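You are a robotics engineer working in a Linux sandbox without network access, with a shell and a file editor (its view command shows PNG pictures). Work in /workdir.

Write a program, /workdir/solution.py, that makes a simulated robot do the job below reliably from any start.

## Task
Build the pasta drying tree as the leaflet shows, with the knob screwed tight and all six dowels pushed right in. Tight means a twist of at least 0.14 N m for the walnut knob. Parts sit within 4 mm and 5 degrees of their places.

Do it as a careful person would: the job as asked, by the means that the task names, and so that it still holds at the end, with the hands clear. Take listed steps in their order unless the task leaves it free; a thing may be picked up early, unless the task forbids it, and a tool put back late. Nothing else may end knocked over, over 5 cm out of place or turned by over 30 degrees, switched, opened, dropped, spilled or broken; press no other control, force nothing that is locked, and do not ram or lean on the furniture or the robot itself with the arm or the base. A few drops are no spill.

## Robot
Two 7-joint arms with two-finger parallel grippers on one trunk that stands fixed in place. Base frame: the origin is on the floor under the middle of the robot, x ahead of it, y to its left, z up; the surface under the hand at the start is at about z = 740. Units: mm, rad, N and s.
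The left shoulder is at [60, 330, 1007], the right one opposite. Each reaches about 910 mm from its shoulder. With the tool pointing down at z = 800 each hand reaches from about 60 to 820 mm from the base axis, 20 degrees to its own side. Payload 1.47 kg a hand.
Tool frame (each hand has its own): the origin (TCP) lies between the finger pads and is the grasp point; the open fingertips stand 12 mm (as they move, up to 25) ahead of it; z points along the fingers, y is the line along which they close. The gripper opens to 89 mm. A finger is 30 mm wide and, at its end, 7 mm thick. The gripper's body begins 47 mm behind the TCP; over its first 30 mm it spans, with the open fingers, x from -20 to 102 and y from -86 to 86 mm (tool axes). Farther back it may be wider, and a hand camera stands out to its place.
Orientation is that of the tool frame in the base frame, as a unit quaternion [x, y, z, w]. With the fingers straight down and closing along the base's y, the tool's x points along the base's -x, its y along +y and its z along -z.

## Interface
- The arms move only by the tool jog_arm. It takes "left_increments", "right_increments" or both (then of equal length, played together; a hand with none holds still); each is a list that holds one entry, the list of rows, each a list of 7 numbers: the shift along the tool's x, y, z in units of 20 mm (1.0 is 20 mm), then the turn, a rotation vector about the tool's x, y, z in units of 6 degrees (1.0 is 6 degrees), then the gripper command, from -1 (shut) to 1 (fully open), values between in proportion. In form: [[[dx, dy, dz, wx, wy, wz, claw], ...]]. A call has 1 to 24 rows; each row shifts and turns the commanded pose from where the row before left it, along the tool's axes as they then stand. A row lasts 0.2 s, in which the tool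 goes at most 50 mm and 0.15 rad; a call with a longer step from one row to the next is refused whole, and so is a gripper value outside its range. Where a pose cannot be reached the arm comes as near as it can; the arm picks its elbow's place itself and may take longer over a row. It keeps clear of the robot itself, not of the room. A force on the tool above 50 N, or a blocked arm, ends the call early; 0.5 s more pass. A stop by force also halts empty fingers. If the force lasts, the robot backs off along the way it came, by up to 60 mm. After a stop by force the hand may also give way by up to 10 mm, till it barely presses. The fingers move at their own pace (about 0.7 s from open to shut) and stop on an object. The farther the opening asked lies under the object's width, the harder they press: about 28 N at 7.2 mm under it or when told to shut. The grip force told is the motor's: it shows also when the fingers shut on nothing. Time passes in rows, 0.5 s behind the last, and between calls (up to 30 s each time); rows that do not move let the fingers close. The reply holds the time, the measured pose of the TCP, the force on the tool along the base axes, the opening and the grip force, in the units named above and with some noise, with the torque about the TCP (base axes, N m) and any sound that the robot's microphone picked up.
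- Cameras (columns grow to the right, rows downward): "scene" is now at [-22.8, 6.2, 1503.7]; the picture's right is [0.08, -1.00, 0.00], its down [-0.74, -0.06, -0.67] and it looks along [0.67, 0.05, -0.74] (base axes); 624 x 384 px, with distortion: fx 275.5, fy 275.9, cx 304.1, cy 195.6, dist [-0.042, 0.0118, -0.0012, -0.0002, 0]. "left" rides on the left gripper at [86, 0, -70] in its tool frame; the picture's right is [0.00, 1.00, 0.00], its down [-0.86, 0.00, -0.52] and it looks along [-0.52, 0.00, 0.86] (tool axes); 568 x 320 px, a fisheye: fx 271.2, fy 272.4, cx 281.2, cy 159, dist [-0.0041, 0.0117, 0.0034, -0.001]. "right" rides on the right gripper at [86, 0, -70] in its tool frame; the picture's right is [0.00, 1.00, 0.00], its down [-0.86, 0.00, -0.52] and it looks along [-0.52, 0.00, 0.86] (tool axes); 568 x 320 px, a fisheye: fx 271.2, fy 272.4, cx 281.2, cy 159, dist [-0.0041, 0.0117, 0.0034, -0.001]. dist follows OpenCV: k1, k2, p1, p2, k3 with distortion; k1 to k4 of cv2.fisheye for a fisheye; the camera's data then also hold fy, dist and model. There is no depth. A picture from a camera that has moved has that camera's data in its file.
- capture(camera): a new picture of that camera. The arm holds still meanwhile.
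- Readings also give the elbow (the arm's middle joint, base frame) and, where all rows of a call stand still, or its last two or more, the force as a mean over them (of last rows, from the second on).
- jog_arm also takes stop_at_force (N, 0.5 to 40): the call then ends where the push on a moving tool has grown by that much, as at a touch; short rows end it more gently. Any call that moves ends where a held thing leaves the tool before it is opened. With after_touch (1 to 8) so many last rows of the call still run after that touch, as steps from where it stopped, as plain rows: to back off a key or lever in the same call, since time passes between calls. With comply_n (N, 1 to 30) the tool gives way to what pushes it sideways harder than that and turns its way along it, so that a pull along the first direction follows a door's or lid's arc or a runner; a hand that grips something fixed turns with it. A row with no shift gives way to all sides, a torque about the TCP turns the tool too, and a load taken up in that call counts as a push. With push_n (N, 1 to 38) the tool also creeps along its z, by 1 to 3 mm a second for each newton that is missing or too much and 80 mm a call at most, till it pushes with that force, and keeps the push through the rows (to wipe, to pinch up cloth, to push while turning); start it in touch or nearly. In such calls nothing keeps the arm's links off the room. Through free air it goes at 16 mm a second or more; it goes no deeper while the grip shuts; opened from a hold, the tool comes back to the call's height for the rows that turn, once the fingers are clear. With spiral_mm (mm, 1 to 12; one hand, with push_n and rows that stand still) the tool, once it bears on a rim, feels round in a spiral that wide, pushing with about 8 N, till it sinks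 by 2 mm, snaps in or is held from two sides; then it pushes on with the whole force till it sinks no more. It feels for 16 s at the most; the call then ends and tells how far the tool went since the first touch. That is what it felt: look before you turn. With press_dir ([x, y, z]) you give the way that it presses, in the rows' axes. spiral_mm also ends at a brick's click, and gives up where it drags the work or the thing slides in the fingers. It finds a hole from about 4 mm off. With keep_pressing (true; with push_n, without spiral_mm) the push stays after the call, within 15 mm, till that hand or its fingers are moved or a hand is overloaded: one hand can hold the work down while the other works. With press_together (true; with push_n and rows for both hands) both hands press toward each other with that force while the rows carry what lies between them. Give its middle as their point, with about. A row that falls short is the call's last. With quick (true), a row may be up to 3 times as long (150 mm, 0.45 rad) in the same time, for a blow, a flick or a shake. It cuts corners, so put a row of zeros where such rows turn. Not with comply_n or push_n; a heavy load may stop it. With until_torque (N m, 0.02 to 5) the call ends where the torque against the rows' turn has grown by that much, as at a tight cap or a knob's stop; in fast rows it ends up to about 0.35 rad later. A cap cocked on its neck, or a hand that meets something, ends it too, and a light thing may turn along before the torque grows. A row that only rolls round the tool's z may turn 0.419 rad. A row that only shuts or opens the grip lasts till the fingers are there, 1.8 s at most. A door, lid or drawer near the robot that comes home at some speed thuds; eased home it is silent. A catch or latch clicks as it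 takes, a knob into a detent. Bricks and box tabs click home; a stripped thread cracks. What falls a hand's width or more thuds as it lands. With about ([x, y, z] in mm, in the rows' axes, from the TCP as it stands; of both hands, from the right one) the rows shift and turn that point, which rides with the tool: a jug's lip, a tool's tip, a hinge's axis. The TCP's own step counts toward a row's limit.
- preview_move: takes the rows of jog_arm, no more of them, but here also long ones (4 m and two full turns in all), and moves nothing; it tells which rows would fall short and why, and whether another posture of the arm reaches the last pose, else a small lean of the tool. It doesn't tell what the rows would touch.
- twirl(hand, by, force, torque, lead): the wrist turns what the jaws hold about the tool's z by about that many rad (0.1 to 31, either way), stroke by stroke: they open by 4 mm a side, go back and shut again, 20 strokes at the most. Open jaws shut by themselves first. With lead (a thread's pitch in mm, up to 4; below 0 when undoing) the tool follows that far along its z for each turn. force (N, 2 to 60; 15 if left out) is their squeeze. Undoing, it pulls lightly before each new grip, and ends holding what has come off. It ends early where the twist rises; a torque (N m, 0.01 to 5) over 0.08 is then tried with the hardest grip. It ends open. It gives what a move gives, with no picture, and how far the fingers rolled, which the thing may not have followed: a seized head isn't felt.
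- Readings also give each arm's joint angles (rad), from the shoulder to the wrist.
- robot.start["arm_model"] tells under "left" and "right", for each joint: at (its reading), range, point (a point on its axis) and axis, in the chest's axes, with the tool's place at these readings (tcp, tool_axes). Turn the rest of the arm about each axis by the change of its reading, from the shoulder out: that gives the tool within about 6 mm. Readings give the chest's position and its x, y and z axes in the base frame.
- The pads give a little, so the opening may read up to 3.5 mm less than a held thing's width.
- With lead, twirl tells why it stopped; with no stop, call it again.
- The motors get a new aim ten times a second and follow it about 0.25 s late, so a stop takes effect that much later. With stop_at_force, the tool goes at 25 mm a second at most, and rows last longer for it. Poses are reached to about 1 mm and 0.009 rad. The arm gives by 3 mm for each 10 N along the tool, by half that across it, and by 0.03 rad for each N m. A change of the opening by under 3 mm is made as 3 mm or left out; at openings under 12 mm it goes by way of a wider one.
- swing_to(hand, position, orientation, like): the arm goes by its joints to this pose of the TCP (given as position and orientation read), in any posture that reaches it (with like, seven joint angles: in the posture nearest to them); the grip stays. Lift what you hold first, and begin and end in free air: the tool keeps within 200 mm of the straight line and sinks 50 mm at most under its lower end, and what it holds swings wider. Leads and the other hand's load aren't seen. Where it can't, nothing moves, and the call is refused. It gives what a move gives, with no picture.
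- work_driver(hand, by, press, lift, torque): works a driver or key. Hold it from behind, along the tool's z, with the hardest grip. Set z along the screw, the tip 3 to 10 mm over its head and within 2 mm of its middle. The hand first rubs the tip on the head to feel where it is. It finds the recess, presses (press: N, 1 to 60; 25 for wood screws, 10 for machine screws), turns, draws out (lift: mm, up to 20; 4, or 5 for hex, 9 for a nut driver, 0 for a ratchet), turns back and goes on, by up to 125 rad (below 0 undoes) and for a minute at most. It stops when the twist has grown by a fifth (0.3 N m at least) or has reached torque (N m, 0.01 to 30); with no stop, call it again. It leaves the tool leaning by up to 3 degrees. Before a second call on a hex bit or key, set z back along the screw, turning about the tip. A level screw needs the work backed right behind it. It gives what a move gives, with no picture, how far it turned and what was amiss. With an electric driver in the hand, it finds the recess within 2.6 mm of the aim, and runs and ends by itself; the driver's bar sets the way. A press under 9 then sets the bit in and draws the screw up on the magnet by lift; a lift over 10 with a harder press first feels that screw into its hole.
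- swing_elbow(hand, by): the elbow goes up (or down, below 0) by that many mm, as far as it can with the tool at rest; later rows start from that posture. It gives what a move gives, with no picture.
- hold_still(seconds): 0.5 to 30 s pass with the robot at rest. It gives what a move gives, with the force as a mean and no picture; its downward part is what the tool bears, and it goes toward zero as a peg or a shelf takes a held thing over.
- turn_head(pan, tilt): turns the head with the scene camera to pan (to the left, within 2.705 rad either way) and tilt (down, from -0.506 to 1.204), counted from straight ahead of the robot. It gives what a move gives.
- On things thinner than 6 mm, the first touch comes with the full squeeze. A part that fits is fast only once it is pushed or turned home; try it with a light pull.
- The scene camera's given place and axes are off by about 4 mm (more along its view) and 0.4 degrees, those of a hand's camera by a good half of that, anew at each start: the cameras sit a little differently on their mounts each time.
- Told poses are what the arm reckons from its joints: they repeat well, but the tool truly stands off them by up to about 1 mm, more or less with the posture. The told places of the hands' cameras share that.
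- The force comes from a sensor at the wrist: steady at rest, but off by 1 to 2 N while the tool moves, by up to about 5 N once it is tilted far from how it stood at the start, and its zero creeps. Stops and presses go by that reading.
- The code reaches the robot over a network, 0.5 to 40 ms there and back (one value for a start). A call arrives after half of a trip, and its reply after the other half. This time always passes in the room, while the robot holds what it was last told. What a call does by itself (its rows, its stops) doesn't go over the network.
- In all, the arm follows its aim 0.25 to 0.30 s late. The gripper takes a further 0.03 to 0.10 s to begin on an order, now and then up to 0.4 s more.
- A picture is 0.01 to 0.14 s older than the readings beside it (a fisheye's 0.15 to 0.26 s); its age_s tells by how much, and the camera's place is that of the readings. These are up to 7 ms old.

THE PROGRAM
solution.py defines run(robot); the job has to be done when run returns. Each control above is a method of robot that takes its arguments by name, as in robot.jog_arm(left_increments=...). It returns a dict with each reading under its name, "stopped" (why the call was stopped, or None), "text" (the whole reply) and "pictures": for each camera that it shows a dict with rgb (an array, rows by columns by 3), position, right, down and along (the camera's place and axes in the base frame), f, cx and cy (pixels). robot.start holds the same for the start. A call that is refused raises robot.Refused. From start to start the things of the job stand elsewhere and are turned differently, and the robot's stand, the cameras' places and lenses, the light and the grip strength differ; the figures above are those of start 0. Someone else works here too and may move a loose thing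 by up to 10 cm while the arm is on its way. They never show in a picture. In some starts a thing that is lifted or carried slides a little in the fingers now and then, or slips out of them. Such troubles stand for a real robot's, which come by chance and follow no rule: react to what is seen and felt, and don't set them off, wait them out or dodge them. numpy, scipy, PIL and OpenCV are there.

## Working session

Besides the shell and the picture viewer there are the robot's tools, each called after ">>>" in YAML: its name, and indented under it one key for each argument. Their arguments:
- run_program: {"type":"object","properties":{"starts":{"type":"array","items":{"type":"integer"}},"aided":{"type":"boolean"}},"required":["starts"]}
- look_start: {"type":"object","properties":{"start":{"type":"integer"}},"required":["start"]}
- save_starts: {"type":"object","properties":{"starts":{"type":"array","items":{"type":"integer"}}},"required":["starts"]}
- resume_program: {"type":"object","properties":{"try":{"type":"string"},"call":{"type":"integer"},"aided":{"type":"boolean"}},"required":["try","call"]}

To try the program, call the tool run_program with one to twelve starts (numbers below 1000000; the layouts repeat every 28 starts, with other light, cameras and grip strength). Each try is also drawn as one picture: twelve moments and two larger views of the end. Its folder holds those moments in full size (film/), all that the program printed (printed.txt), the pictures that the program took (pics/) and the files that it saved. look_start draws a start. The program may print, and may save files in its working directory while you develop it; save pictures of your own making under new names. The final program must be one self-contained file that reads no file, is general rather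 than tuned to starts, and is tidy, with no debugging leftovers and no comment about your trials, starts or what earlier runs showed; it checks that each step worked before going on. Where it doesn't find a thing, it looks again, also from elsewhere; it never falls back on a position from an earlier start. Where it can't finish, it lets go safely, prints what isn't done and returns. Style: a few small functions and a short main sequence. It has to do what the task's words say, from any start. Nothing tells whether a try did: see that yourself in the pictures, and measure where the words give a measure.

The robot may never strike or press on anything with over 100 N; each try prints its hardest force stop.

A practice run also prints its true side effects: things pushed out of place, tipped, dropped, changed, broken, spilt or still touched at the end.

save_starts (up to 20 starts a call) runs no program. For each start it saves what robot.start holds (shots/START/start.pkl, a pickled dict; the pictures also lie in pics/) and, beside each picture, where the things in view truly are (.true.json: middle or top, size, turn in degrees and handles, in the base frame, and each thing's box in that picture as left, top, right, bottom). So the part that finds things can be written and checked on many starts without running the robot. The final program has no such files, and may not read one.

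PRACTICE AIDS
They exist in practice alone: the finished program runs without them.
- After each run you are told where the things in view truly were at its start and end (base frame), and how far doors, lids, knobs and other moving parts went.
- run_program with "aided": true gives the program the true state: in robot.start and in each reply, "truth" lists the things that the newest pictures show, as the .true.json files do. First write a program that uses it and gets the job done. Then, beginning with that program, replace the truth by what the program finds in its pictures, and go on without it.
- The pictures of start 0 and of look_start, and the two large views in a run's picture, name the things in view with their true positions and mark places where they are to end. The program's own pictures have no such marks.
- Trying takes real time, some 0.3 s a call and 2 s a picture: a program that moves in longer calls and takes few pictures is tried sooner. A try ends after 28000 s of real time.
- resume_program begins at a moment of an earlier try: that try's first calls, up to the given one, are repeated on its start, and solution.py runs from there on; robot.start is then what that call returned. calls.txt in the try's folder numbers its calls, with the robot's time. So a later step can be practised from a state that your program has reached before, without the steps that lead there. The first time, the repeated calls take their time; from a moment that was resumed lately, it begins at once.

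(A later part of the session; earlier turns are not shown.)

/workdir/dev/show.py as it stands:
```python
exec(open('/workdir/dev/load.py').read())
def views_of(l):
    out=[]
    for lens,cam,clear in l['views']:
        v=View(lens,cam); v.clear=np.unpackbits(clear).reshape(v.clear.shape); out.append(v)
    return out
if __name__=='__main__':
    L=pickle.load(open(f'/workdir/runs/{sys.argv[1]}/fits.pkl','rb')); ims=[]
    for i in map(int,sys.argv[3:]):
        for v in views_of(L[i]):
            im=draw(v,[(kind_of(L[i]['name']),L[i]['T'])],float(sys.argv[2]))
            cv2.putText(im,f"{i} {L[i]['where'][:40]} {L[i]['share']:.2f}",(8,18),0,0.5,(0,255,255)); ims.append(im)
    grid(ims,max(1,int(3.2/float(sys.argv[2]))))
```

```bash
cd /workdir && cat > dev/lt <<'EOF'
#!/bin/sh
# dev/lt RUN from to : log with short truth lines (only things above z 770 or moved kinds)
SKIP=${SKIP:-zzzz} W=600 /workdir/dev/lg "$@" | sed -e 's/dowel \[[0-9]*, [-0-9]*, 757\] [^;]*; //g' -e 's/; rest .*//' -e 's/; board .*//' | grep -v "File\|\^\^\|jog_arm . squeeze" | cut -c1-${C:-210}
EOF
chmod +x dev/lt; dev/lt 021_start2 183 250 | grep -v "FIT.*find<hold"
```

```text
183 t418 jog_arm r grip<hold_hub<fit_dowel  [ 527.  -176.1 1076.8] F [-0.1  0.1  0. ] M [-0.01, -0.03, 0.0] w 80.0  
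185 t422 jog_arm r go<hold_hub<fit_dowel  [ 526.6 -175.8 1075.6] F [-0.3  0.6  0.3] M [0.15, 0.1, -0.87] w 81.1  
186 t423 jog_arm r hold_hub<fit_dowel  [ 526.5 -175.6 1075.7] F [-0.4  0.1  0.6] M [0.02, -0.03, -0.01] w 81.1  
187    truth right foot [527, -175, 772] -71/0; post [527, -175, 922] -9/0; hub [527, -176, 1052] 111/0; dowel [500, 172, 827] 10/90; knob [527, -175, 1088] 47/0
192    truth left foot [527, -175, 772] -71/0; post [527, -175, 922] -9/0; hub [527, -175, 1052] 111/0; dowel [459, 0, 1076] 59/98; knob [527, -175, 1088] 47/0
192    FIT 26 dowel check_load<start_dowel<fit_dowel share 0.81 mid [ 459.    -0.2 1074.6] moved [ 0.3 -0.1  0.7] [ 0.  -0.2 -0. ]
192    FIT 27 dowel check_load<start_dowel<fit_dowel share 0.96 mid [ 459.    -0.2 1074. ] moved [-0.2 -0.1  1.2] [ 0.1  0.  -0. ]
193 t431 jog_arm l go<start_dowel<fit_dowel {'stop_at_force': 5} [ 458.8   -1.2 1091.3] F [-0.3  0.3  0. ] M [-0.01, -0.01, 0.02] w 10.1  
194    truth left foot [527, -175, 772] -71/0; post [527, -175, 922] -9/0; hub [527, -176, 1052] 111/0; dowel [469, -27, 1073] 59/98; knob [527, -175, 1088] 47/0
194    FIT 28 hub look_at_hub<start_dowel<fit_dowel share 0.90 mid [ 527.  -175.2 1050.8] moved [-0.2  0.3  0.9] [-0.1 -0.  -0.1]
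195    truth right foot [527, -175, 772] -71/0; post [527, -175, 922] -9/0; hub [527, -176, 1052] 111/0; dowel [469, -27, 1073] 59/98; knob [527, -175, 1088] 47/0
195    FIT 29 hub look_at_hub<start_dowel<fit_dowel share 0.88 mid [ 526.7 -175.5 1052.1] moved [-0.2 -0.4 -0.2] [-0.2  0.1  0. ]
195    FIT 30 dowel check_load<start_dowel<fit_dowel share 0.69 mid [ 468.4  -26.8 1073.1] moved [ 1.3  0.2 -2. ] [-0.1 -0.1  0. ]
195    FIT 31 dowel check_load<start_dowel<fit_dowel share 0.72 mid [ 468.4  -26.8 1073. ] moved [ 1.3  0.2 -2. ] [-0.1 -0.1  0. ]
196 t433 jog_arm l go<start_dowel<fit_dowel {'stop_at_force': 5} [ 465.2  -14.2 1086.9] F [0.  0.1 0. ] M [0.0, 0.02, 0.0] w 10.1  
197    truth left foot [527, -175, 772] -71/0; post [527, -175, 922] -9/0; hub [527, -176, 1052] 111/0; dowel [475, -40, 1068] 61/98; knob [527, -175, 1088] 47/0
197    FIT 32 hub look_at_hub<start_dowel<fit_dowel share 0.94 mid [ 527.1 -175.1 1050.7] moved [-0.4  0.3  0.9] [-0.1 -0.  -0.1]
198    truth right foot [527, -175, 772] -71/0; post [527, -175, 922] -9/0; hub [527, -176, 1052] 111/0; dowel [475, -40, 1068] 61/98; knob [527, -175, 1088] 47/0
198    FIT 33 hub look_at_hub<start_dowel<fit_dowel share 0.89 mid [ 526.7 -175.5 1052.1] moved [-0.3 -0.4 -0.2] [-0.2  0.1  0.1]
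198    FIT 34 dowel check_load<start_dowel<fit_dowel share 0.77 mid [ 474.6  -39.1 1069.1] moved [ 0.2  0.2 -0.8] [ 0.  -0.1 -0.1]
198    FIT 35 dowel check_load<start_dowel<fit_dowel share 0.97 mid [ 474.7  -39.2 1069.1] moved [ 0.3  0.2 -0.8] [-0.  -0.1 -0.1]
199 t435 jog_arm l go<start_dowel<fit_dowel {'stop_at_force': 4} [ 466.   -17.9 1086.3] F [-0.1  0.2  0. ] M [0.01, 0.01, 0.01] w 10.1  
200 t436 jog_arm l go<start_dowel<fit_dowel {'stop_at_force': 4} [ 469.5  -26.9 1084.8] F [-0.1  0.2  0. ] M [-0.01, 0.01, 0.01] w 10.1  
200 ## SEAT started 6.3
200 ## SEAT 0.0 0.0 [0. 0. 0.] [0. 0. 0.] 81.1
201 ## SEAT 0.6 3.5 [-0.2 -0.1  0.5] [0.1 0.7 0. ] 81.1
202 ## SEAT 1.5 7.7 [-0.8 -0.4  0.7] [ 0.2 -0.2  0. ] 81.1
203 ## SEAT 1.7 12.7 [-1.1 -0.5  0.5] [ 0.2 -0.5 -0.2] 81.1
204 ## SEAT 4.2 13.6 [-1.4 -0.6  0.2] [-0.5  0.3 -0.1] 81.1
205 ## SEAT 6.1 14.5 [-0.8 -0.3  0.2] [-0.3  1.1  0.4] 80.8
206 ## SEAT 8.8 14.6 [-1.  -0.4 -0.2] [-0.7  2.6  0.4] 80.4
207 ## SEAT 11.5 14.1 [-1.4 -0.5 -0.3] [-0.8  2.8  0.5] 80.4
208 ## SEAT 13.5 15.6 [-1.6 -0.5 -0.9] [-0.4  2.   0.4] 80.4
209 ## SEAT 15.8 17.3 [-2.7 -1.  -0.6] [-0.5 -0.1  0.4] 80.4
210 ## SEAT 17.4 20.4 [-3.3 -1.3  0. ] [-0.3  0.9  0.2] 80.4
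211 ## SEAT 18.5 23.4 [-3.3 -1.3  0.5] [0.4 1.1 0.4] 80.4
212 ## SEAT 19.7 27.9 [-5.2 -2.1  0.8] [ 0.1 -0.2  0.1] 80.4
213 ## SEAT 19.6 28.7 [-5.2 -2.  -0.2] [ 0.4 -0.1  0.1] 80.4
213 ## SEAT 19.6 28.7 [-5.2 -2.  -0.2] [ 0.4 -0.1  0.1] 80.4
214 ## SEAT 18.9 19.7 [-4.5 -1.6 -0.8] [-0.4  0.5  0.2] 80.4
215 ## SEAT 17.8 9.5 [-4.3 -1.5 -1.3] [-0.4  1.5  0.3] 80.4
216 ## SEAT 16.9 1.4 [-3.6 -1.2 -1.2] [-0.2  2.8  0.2] 80.4
217 t463 jog_arm l grip<let_go<start_dowel<fit_dowel  [ 473.2  -43.8 1082.1] F [0.  0.3 0.1] M [-0.01, 0.02, -0.01] w 31.5  
219 t466 jog_arm l go<let_go<start_dowel<fit_dowel  [ 460.6   -0.3 1166.2] F [-0.1  0.3  0.1] M [-0.02, 0.01, 0.0] w 31.5  
220 t468 jog_arm l grip<push_home<fit_dowel  [ 460.6   -0.3 1166.2] F [-0.1  0.1  0.3] M [0.02, 0.02, 0.01] w 0.0  
226    truth left foot [527, -175, 772] -71/0; post [526, -174, 922] -9/1; hub [525, -173, 1052] 114/1; dowel [481, -69, 1063] 56/97; knob [524, -173, 1088] 47/1
226    FIT 36 hub look_at_hub<see_dowel<push_home<fit_dowel share 0.78 mid [ 525.3 -175.2 1051.1] moved [ 0.6  0.6 -0.3] [-0.1  0.1 -0. ]
226    FIT 37 dowel see_dowel<push_home<fit_dowel share 0.81 mid [ 485.9  -77.  1063.1] moved [-0.   0.2 -6.8] [-1.9  0.1  0. ]
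226    FIT 38 dowel see_dowel<push_home<fit_dowel share 0.50 mid [ 483.3  -71.2 1062.2] moved [-0.   0.2 -6.6] [-1.9 -1.1  0. ]
226    FIT 39 dowel see_dowel<push_home<fit_dowel share 0.74 mid [ 479.1  -61.6 1061.6] moved [-0.   0.2 -4.2] [-2.1 -1.9  0. ]
226 ## SEAT seen 32.8 [-1.9  0.1  0. ] 0.81
227 t476 jog_arm l go<push_home<fit_dowel {'stop_at_force': 3} [ 435.9   45.7 1081.5] F [-0.4  0.2  0.2] M [0.02, 0.02, 0.05] w 0.0 STOP stopped in row 4 (left hand): the force on the tool changed by as much as
227 ## SEAT 0.0 0.0 [0. 0. 0.] [0. 0. 0.] 80.4
228 ## SEAT 0.6 4.0 [ 0.1  0.1 -0. ] [-0.3 -0.4  0. ] 80.4
229 ## SEAT 1.2 10.0 [-0.1 -0.  -0.2] [-0.2 -0.9  0.3] 80.4
230 ## SEAT 1.4 14.0 [ 0.6  0.3 -0.4] [ 0.  -0.8  0.2] 80.4
231 ## SEAT 1.8 19.3 [-0.1 -0.  -0.2] [ 0.5 -1.1  0.1] 80.4
232 ## SEAT 1.8 24.4 [ 0.5  0.4 -1.1] [ 0.2 -1.1  0.1] 80.4
233 ## SEAT 2.2 29.8 [ 0.4  0.3 -0.6] [ 0.4 -1.4  0. ] 80.4
234 ## SEAT 3.1 36.3 [ 0.3  0.3 -1. ] [ 0.3 -1.9  0. ] 80.0
235 ## SEAT 2.7 38.6 [-0.1  0.1 -1.2] [ 1.  -1.5  0. ] 80.0
235 ## SEAT 2.7 38.6 [-0.1  0.1 -1.2] [ 1.  -1.5  0. ] 80.0
236 ## SEAT 1.3 29.2 [-0.   0.2 -1.2] [ 0.2 -0.4  0. ] 80.0
237 ## SEAT 0.5 20.9 [-0.2  0.  -0.9] [0.5 0.7 0. ] 80.4
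238 ## SEAT -0.4 11.2 [ 0.2  0.1 -0.2] [-0.2  0.6  0.4] 80.4
239 ## SEAT -1.3 2.4 [ 0.4  0.2 -0.4] [0.2 1.9 0.3] 80.4
240 ## SEAT -1.4 -0.2 [-0.2 -0.  -0.2] [0.2 1.6 0.3] 80.4
241 t498 jog_arm l go<push_home<fit_dowel  [ 427.8   82.1 1086.8] F [-0.5 -0.2  0.2] M [0.03, 0.01, 0.09] w 0.0  
241 ## SEAT felt 20.9
242    truth left foot [527, -175, 772] -70/0; post [526, -173, 922] -9/1; hub [525, -172, 1052] 114/1; dowel [480, -68, 1062] 54/97; knob [524, -171, 1088] 47/1
242    FIT 40 hub look_at_hub<see_dowel<push_home<fit_dowel share 0.67 mid [ 526.7 -174.5 1050.6] moved [-0.1  0.8 -0.2] [-0.1 -0.  -0.1]
242    FIT 41 dowel see_dowel<push_home<fit_dowel share 0.00 mid [ 487.8  -69.7 1063.8] moved [ 0.  -0.  -0.6] [ 1.4  0.3 -0. ]
242    FIT 42 dowel see_dowel<push_home<fit_dowel share 0.46 mid [ 483.7  -64.5 1060.6] moved [ 0.   0.1 -0.7] [-0.1  0.7  0. ]
242    FIT 43 dowel see_dowel<push_home<fit_dowel share 0.27 mid [ 482.3  -55.6 1058.6] moved [ 0.  0. -0.] [ 1.1  0.4 -0. ]
242 ## SEAT seen 20.7 [-0.1  2.7 -0. ] 0.46
243 t499 jog_arm l grip<push_home<fit_dowel  [ 427.8   82.  1086.7] F [-0.3  0.1  0.3] M [0.04, 0.02, 0.04] w 0.0  
247    truth left foot [527, -175, 772] -70/0; post [526, -173, 922] -9/1; hub [525, -172, 1052] 114/1; dowel [480, -68, 1062] 54/97; knob [524, -171, 1088] 47/1
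247    FIT 44 hub look_at_hub<see_dowel<push_home<fit_dowel share 0.71 mid [ 526.6 -174.4 1050.6] moved [-0.   0.9 -0.3] [-0.1 -0.  -0.1]
247    FIT 45 dowel see_dowel<push_home<fit_dowel share 0.00 mid [ 488.   -70.  1063.7] moved [ 0.  -0.  -0.9] [ 1.4  0.4 -0. ]
247    FIT 46 dowel see_dowel<push_home<fit_dowel share 0.32 mid [ 484.   -64.  1061.1] moved [ 0.   0.  -0.3] [0.2 0.4 0. ]
247    FIT 47 dowel see_dowel<push_home<fit_dowel share 0.24 mid [ 482.2  -55.5 1058.7] moved [0.  0.  0.1] [ 1.1  0.4 -0. ]
247 ## SEAT seen 20.3 [0.2 2.4 0. ] 0.32
247 ## Setback: the dowel is not in its hole
248 t503 jog_arm l grip<let_go<regroup  [ 427.8   81.9 1086.7] F [-0.3 -0.1  0.4] M [0.06, 0.03, 0.06] w 22.0  
250 t506 jog_arm l go<let_go<regroup  [ 406.1  137.1 1137.3] F [-0.5  0.1  0.2] M [0.02, 0.02, 0.06] w 22.0  
    q = np.vstack([np.vstack([self.guesses(plan[0]), self.read("joint angles")]) for plan in plans])
    return _nx.concatenate(arrs, 0, dtype=dtype, casting=casting)
ValueError: need at least one array to concatenate
```

```bash
cd /workdir && dev/lt 021_start2 250 440 | grep -v "FIT.*find<hold\|SEAT [-0-9]\|check_load\|look_at_hub\|pick_up" | cut -c1-190 | tail -62; grep "^43[0-9].*FIT" runs/021_start2/log.txt | cut -c1-150 | head -4
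```

```text
322 t610 jog_arm r grip<hold_hub<fit_dowel  [ 527.1 -175.8 1076.3] F [-0.2  0.3  0.3] M [-0.03, -0.03, -0.01] w 80.0  
324 t616 jog_arm r go<hold_hub<fit_dowel  [ 527.3 -175.8 1074.7] F [-0.7  0.2 -1.9] M [0.02, -0.07, 0.54] w 82.5  
325 t618 jog_arm r hold_hub<fit_dowel  [ 527.2 -176.  1076.4] F [-0.1 -0.2 -2.7] M [0.02, -0.08, 0.0] w 81.1  
326    truth right foot [527, -176, 772] -122/0; post [527, -176, 923] -61/0; hub [527, -176, 1053] 56/0; dowel [593, -84, 1064] -3/97; dowel [538, 180, 827] 11/90; knob [528, -176, 1089] -4
330    truth left foot [527, -176, 772] -122/0; post [527, -176, 923] -61/0; hub [528, -176, 1053] 56/0; dowel [593, -84, 1064] -3/97; dowel [444, -7, 1073] 61/97; knob [528, -176, 1089] -5/
331 t624 jog_arm l go<start_dowel<fit_dowel {'stop_at_force': 5} [ 444.3   -8.9 1088.6] F [-0.2  0.2  0. ] M [0.0, 0.0, 0.01] w 10.1  
332    truth left foot [527, -176, 772] -122/0; post [527, -176, 923] -61/0; hub [528, -176, 1053] 56/0; dowel [593, -84, 1064] -3/97; dowel [457, -33, 1071] 61/97; knob [528, -176, 1089] -5
333    truth right foot [527, -176, 772] -122/0; post [527, -176, 923] -61/0; hub [528, -176, 1053] 56/0; dowel [593, -84, 1064] -3/97; dowel [457, -33, 1071] 61/97; knob [528, -176, 1089] -
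334 t626 jog_arm l go<start_dowel<fit_dowel {'stop_at_force': 5} [ 450.6  -20.6 1087.8] F [-0.5  0.4  0.1] M [-0.01, -0.02, 0.02] w 10.1  
335    truth left foot [527, -176, 772] -122/0; post [527, -176, 923] -61/0; hub [528, -176, 1053] 56/0; dowel [593, -84, 1064] -3/97; dowel [463, -45, 1070] 62/98; knob [528, -176, 1089] -5
336    truth right foot [527, -176, 772] -122/0; post [527, -176, 923] -61/0; hub [528, -176, 1053] 56/0; dowel [593, -84, 1064] -3/97; dowel [463, -45, 1070] 62/98; knob [528, -176, 1089] -
337 t628 jog_arm l go<start_dowel<fit_dowel {'stop_at_force': 4} [ 451.6  -21.6 1088. ] F [-0.6  0.6 -0.1] M [0.04, -0.01, 0.03] w 10.1 STOP stopped in row 2 (left hand): the force on the to
338 t629 jog_arm l go<start_dowel<fit_dowel {'stop_at_force': 4} [ 456.4  -31.  1085.7] F [-2.2  3.2  0.4] M [0.02, -0.04, 0.05] w 10.1  
338 ## SEAT started 1.5
339 t631 jog_arm l go<start_dowel<fit_dowel {'stop_at_force': 5} [ 445.7  -11.8 1089.3] F [-0.7  0.1  0. ] M [0.01, -0.05, 0.06] w 10.1  
340    truth left foot [527, -176, 772] -122/0; post [528, -176, 922] -62/0; hub [528, -176, 1053] 56/0; dowel [594, -84, 1064] -3/97; dowel [458, -36, 1071] 67/99; knob [528, -176, 1089] -6
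341    truth right foot [527, -176, 772] -122/0; post [528, -176, 922] -62/0; hub [528, -176, 1053] 56/0; dowel [594, -84, 1064] -3/97; dowel [458, -36, 1071] 67/99; knob [528, -176, 1089] -
342 t633 jog_arm l go<start_dowel<fit_dowel {'stop_at_force': 5} [ 451.5  -20.9 1086.7] F [-0.3  0.2  0.1] M [0.02, -0.01, 0.02] w 10.1  
343    truth left foot [527, -176, 772] -122/0; post [528, -176, 922] -62/0; hub [528, -176, 1053] 56/0; dowel [594, -84, 1064] -3/97; dowel [464, -45, 1069] 62/98; knob [528, -176, 1089] -6
344    truth right foot [527, -176, 772] -122/0; post [528, -176, 922] -62/0; hub [528, -176, 1053] 56/0; dowel [594, -84, 1064] -3/97; dowel [464, -45, 1069] 62/98; knob [528, -176, 1089] -
345 t635 jog_arm l go<start_dowel<fit_dowel {'stop_at_force': 4} [ 453.1  -25.6 1085.1] F [-0.4  0.2  0. ] M [0.01, -0.01, 0.02] w 10.1  
346 t636 jog_arm l go<start_dowel<fit_dowel {'stop_at_force': 4} [ 456.3  -30.2 1084.3] F [-0.3  0.7 -0.9] M [0.09, 0.03, 0.05] w 10.1 STOP stopped in row 2 (left hand): the force on the too
347 t647 jog_arm l press<start_dowel<fit_dowel {'push_n': 8, 'press_dir': [0.57, -0.0, 0.82], 'spiral_mm': 3} [ 460.4  -36.6 1080.1] F [-1.1  0.9 -0.3] M [0.06, -0.02, 0.06] w 10.1 STOP stop
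348 t650 jog_arm l press<start_dowel<fit_dowel {'push_n': 1, 'press_dir': [0.58, -0.01, 0.82]} [ 460.5  -36.7 1079.9] F [-0.6  0.6  0. ] M [-0.01, -0.02, 0.03] w 10.1  
348 ## SEAT started 6.1
368 t681 jog_arm l grip<let_go<start_dowel<fit_dowel  [ 470.8  -59.1 1075.8] F [-0.3  0.3  0.3] M [0.0, -0.01, 0.01] w 31.5  
370 t684 jog_arm l go<let_go<start_dowel<fit_dowel  [ 448.3  -21.7 1157.4] F [-0.4  0.4  0.2] M [0.0, -0.02, 0.02] w 31.5  
371 t685 jog_arm l grip<push_home<fit_dowel  [ 448.2  -21.7 1157.4] F [-0.3  0.4  0. ] M [-0.03, -0.02, 0.01] w 0.0  
377    truth left foot [527, -176, 772] -122/0; post [529, -176, 922] -63/1; hub [531, -177, 1052] 55/1; dowel [598, -86, 1063] -2/97; dowel [480, -74, 1064] 58/97; knob [531, -177, 1088] -6
377    FIT 119 dowel see_dowel<push_home<fit_dowel share 0.85 mid [ 476.8  -74.2 1063.5] moved [ 0.  -0.1  0.3] [-0.2  0.2  0. ]
377    FIT 120 dowel see_dowel<push_home<fit_dowel share 0.20 mid [ 475.9  -72.4 1062.9] moved [-0.  -0.1 -3.8] [-0.2 -1.7 -0. ]
377    FIT 121 dowel see_dowel<push_home<fit_dowel share 0.89 mid [ 470.3  -61.1 1063.7] moved [-0.  -0.1  0.8] [-0.2 -3.2 -0. ]
377 ## SEAT seen 11.2 [-0.2  0.8 -0. ] 0.89
378 t695 jog_arm l go<push_home<fit_dowel {'stop_at_force': 3} [ 412.5   53.7 1078.2] F [-0.5  0.4  0.1] M [0.02, 0.01, 0.05] w 0.0  
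397 t724 jog_arm l go<push_home<fit_dowel  [ 405.7   71.4 1085.7] F [-0.8  0.4  0.2] M [0.02, 0.0, 0.08] w 0.0  
397 ## SEAT felt 25.2
398    truth left foot [527, -176, 772] -122/0; post [529, -176, 922] -63/1; hub [530, -176, 1052] 55/1; dowel [597, -85, 1063] -2/97; dowel [480, -75, 1064] 59/97; knob [531, -176, 1088] -7
398    FIT 123 dowel see_dowel<push_home<fit_dowel share 0.99 mid [ 477.6  -76.2 1063.4] moved [ 0.  -0.1 -1.9] [-0.3  0.1 -0. ]
398    FIT 124 dowel see_dowel<push_home<fit_dowel share 0.41 mid [ 475.1  -71.3 1063. ] moved [-0.  -0.1 -2.5] [-0.3 -1.6  0. ]
398    FIT 125 dowel see_dowel<push_home<fit_dowel share 0.90 mid [ 470.   -61.  1063.3] moved [-0.  -0.   0.9] [-0.3 -3.  -0. ]
398 ## SEAT seen 27.9 [-0.3  0.1 -0. ] 0.99
399 t726 jog_arm r grip<fit_dowel  [ 529.8 -176.9 1074.9] F [-0.2 -0.4  0.2] M [0.06, -0.05, -0.01] w 88.7  
401 t729 jog_arm r go<fit_dowel  [ 530.1 -176.9 1125.2] F [-0.2 -0.4 -0.2] M [0.06, -0.04, 0.0] w 88.7  
401 == STEP 6 fit_dowel cpu11 2
409    truth left foot [527, -176, 772] -122/0; post [527, -176, 922] -62/0; hub [527, -176, 1052] 56/0; dowel [593, -84, 1062] -5/97; dowel [476, -75, 1061] 55/96; knob [527, -176, 1088] -6
414    truth left foot [527, -176, 772] -122/0; post [527, -176, 922] -62/0; hub [527, -176, 1052] 56/0; dowel [593, -84, 1062] -5/97; dowel [476, -75, 1061] 55/96; knob [527, -176, 1088] -6
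420    truth left foot [527, -176, 772] -122/0; post [527, -176, 922] -62/0; hub [527, -176, 1052] 56/0; dowel [593, -84, 1062] -5/97; dowel [476, -75, 1061] 55/96; knob [527, -176, 1088] -6
424    truth left foot [527, -176, 772] -122/0; post [527, -176, 922] -62/0; hub [527, -176, 1052] 56/0; dowel [593, -84, 1062] -5/97; dowel [476, -75, 1061] 55/96; dowel [619, 193, 824] -17
428    truth right foot [527, -176, 772] -122/0; post [527, -176, 922] -62/0; hub [527, -176, 1052] 56/0; dowel [593, -84, 1062] -5/97; dowel [476, -75, 1061] 55/96; dowel [619, 193, 824] -1
429 t765 jog_arm r go<hold_hub<fit_dowel {'stop_at_force': 6} [ 526.2 -176.2 1087. ] F [-0.4 -0.5 -0.3] M [0.08, -0.08, 0.0] w 88.7  
430 t767 jog_arm r go<hold_hub<fit_dowel {'stop_at_force': 6} [ 526.3 -175.7 1086.5] F [-0.4 -0.4 -0.1] M [0.06, -0.07, 0.0] w 88.7  
431 t768 jog_arm r go<hold_hub<fit_dowel {'stop_at_force': 6} [ 526.5 -176.  1075.9] F [-0.3 -0.2  0.2] M [0.04, -0.08, 0.0] w 88.7  
432 t770 jog_arm r grip<hold_hub<fit_dowel  [ 526.7 -176.  1076. ] F [-0.1 -0.2  0. ] M [0.02, -0.07, 0.0] w 80.0  
434 t777 jog_arm r go<hold_hub<fit_dowel  [ 526.9 -175.9 1074.5] F [-0.7 -0.3 -2.2] M [0.11, -0.11, 0.49] w 82.1  
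435 t778 jog_arm r hold_hub<fit_dowel  [ 527.  -175.8 1077.6] F [-0.3 -0.7 -3.1] M [0.09, -0.13, 0.0] w 81.1  
436    truth right foot [528, -175, 772] 177/0; post [528, -175, 924] -122/0; hub [528, -175, 1054] -6/0; dowel [640, -190, 1065] -66/97; dowel [592, -82, 1064] -6/96; dowel [619, 193, 824] 
436 ## Setback: the hub is not where it was
436 ## oose(plans, **options)
    q = np.vstack([np.vstack([self.guesses(plan[0]), self.read("joint angles")]) for plan in plans])
    return _nx.concatenate(arrs, 0, dtype=dtype, casting=casting)
ValueError: need at least one array to concatenate

436    FIT 144 hub find<hold_hub<fit_dowel share 0.48 mid [ 527.9 -175.5 1053.9] moved [0.4 0.4 0.3] [0.  0.  1.8]
436    FIT 145 hub find<hold_hub<fit_dowel share 0.11 mid [ 532.4 -174.8 1053.7] moved [-3.   2.2 -0. ] [ 0.  -0.  -4.2]
436    FIT 146 hub find<hold_hub<fit_dowel share 0.05 mid [ 536.  -175.2 1053.8] moved [0.6 1.7 0. ] [ 0.   0.  -1.6]
436    FIT 147 hub find<hold_hub<fit_dowel share 0.11 mid [ 526.2 -172.5 1053.6] moved [-2.4 -4.5  0. ] [0.  0.  7.5]
```

```bash
cd /workdir && W=600 SKIP=zzz dev/lg 021_start2 402 424 | sed -e 's/foot.*1061\] 55.96; //' -e 's/knob[^;]*; //' | cut -c1-215; python dev/show.py 021_start2 1 $(grep "^409 .*FIT" runs/021_start2/log.txt | head -1 | awk '{print $3}') 144
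```

```text
402 t730 jog_arm l grip<open<pick_up<fit_dowel  [ 405.6   71.4 1085.8] F [-0.5  0.3 -0.2] M [-0.02, -0.02, 0.04] w 88.7  
409    truth left dowel [578, 187, 757] 11/90; dowel [618, 195, 757] -169/90; dowel [656, 202, 757] 11/90; dowel [696, 209, 757] 11/90; rest [598, 191, 748] -79/0; board [980, 355, 748] -85/0
409    FIT 126 dowel find<pick_up<fit_dowel share 0.77 mid [577.  185.9 756. ] moved [ 4.2  4.4 -1. ] [0.  0.  0.6]
409    FIT 127 dowel find<pick_up<fit_dowel share 0.99 mid [617.6 193.2 755.7] moved [-2.4  3.2 -1.3] [ 0.   0.  -1.4]
409    FIT 128 dowel find<pick_up<fit_dowel share 0.79 mid [619.6 194.1 746.3] moved [-0.4  4.1  1.3] [-0.  -0.  -1.4]
409    FIT 129 dowel find<pick_up<fit_dowel share 0.77 mid [577.  185.9 756. ] moved [-0.5  3.4 -1. ] [0.  0.  0.6]
409    FIT 130 dowel find<pick_up<fit_dowel share 0.20 mid [577.1 186.3 746.2] moved [-0.4  3.8  1.2] [-0.   0.   0.6]
414    truth left dowel [578, 187, 757] 11/90; dowel [618, 195, 757] -169/90; dowel [656, 202, 757] 11/90; dowel [696, 209, 757] 11/90; rest [598, 191, 748] -79/0; board [980, 355, 748] -85/0
414    FIT 131 dowel find<pick_up<fit_dowel share 0.97 mid [618.2 192.8 755. ] moved [ 0.7 -0.5 -0.7] [0. 0. 0.]
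415 t747 jog_arm l grip<pick_up<fit_dowel  [603.2 271.1 847.4] F [-0.8  0.6  0. ] M [-0.04, -0.07, 0.08] w 30.0  
417 t750 jog_arm l go<pick_up<fit_dowel  [608.3 242.4 801.8] F [-0.4  0.2 -0.1] M [-0.02, -0.03, 0.05] w 30.0  
418 t752 jog_arm l go<pick_up<fit_dowel {'stop_at_force': 7} [613.2 223.1 772. ] F [-0.8  2.2  3.5] M [-0.08, 0.03, 0.02] w 30.0  
419 t754 jog_arm l go<pick_up<fit_dowel {'stop_at_force': 7} [613.3 223.1 771.9] F [-1.2  2.3  5.4] M [-0.09, 0.07, 0.02] w 30.0  
420    truth left dowel [578, 186, 757] 11/90; dowel [618, 194, 757] -169/90; dowel [656, 201, 757] 11/90; dowel [696, 208, 757] 11/90; rest [598, 190, 748] -79/0; board [980, 355, 748] -85/0
420    FIT 132 dowel find<pick_up<fit_dowel share 1.00 mid [617.7 194.3 755.8] moved [-0.5  1.5  0.8] [0.  0.  0.1]
421 t755 jog_arm l grip<pick_up<fit_dowel  [613.3 221.4 772.1] F [-0.1  0.3  4.8] M [-0.18, -0.07, 0.06] w 9.7  
423 t758 jog_arm l go<pick_up<fit_dowel  [612.4 221.8 839.2] F [-0.5  0.4 -0.4] M [-0.06, -0.05, 0.05] w 9.7  
424    truth left dowel [578, 185, 757] 10/90; dowel [619, 193, 824] -171/90; dowel [657, 200, 757] 10/90; dowel [696, 207, 757] 10/90; rest [599, 188, 748] -80/0; board [980, 355, 748] -85/0
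424    FIT 133 dowel check_load<pick_up<fit_dowel share 0.95 mid [617.5 194.3 823.6] moved [ 0.7 -0.7  0. ] [-0.1  0.5  0.3]
424    FIT 134 dowel check_load<pick_up<fit_dowel share 0.96 mid [617.6 194.1 823.5] moved [ 0.8 -0.7  0.3] [-0.1  0.4  0.3]
  File "solution.py", line 547, in choose
    q = np.vstack([np.vstack([self.guesses(plan[0]), self.read("joint angles")]) for plan in plans])
    return _nx.concatenate(arrs, 0, dtype=dtype, casting=casting)
           ~~~~~~~~~~~~~~~^^^^^^^^^^^^^^^^^^^^^^^^^^^^^^^^^^^^^^^
ValueError: need at least one array to concatenate
```

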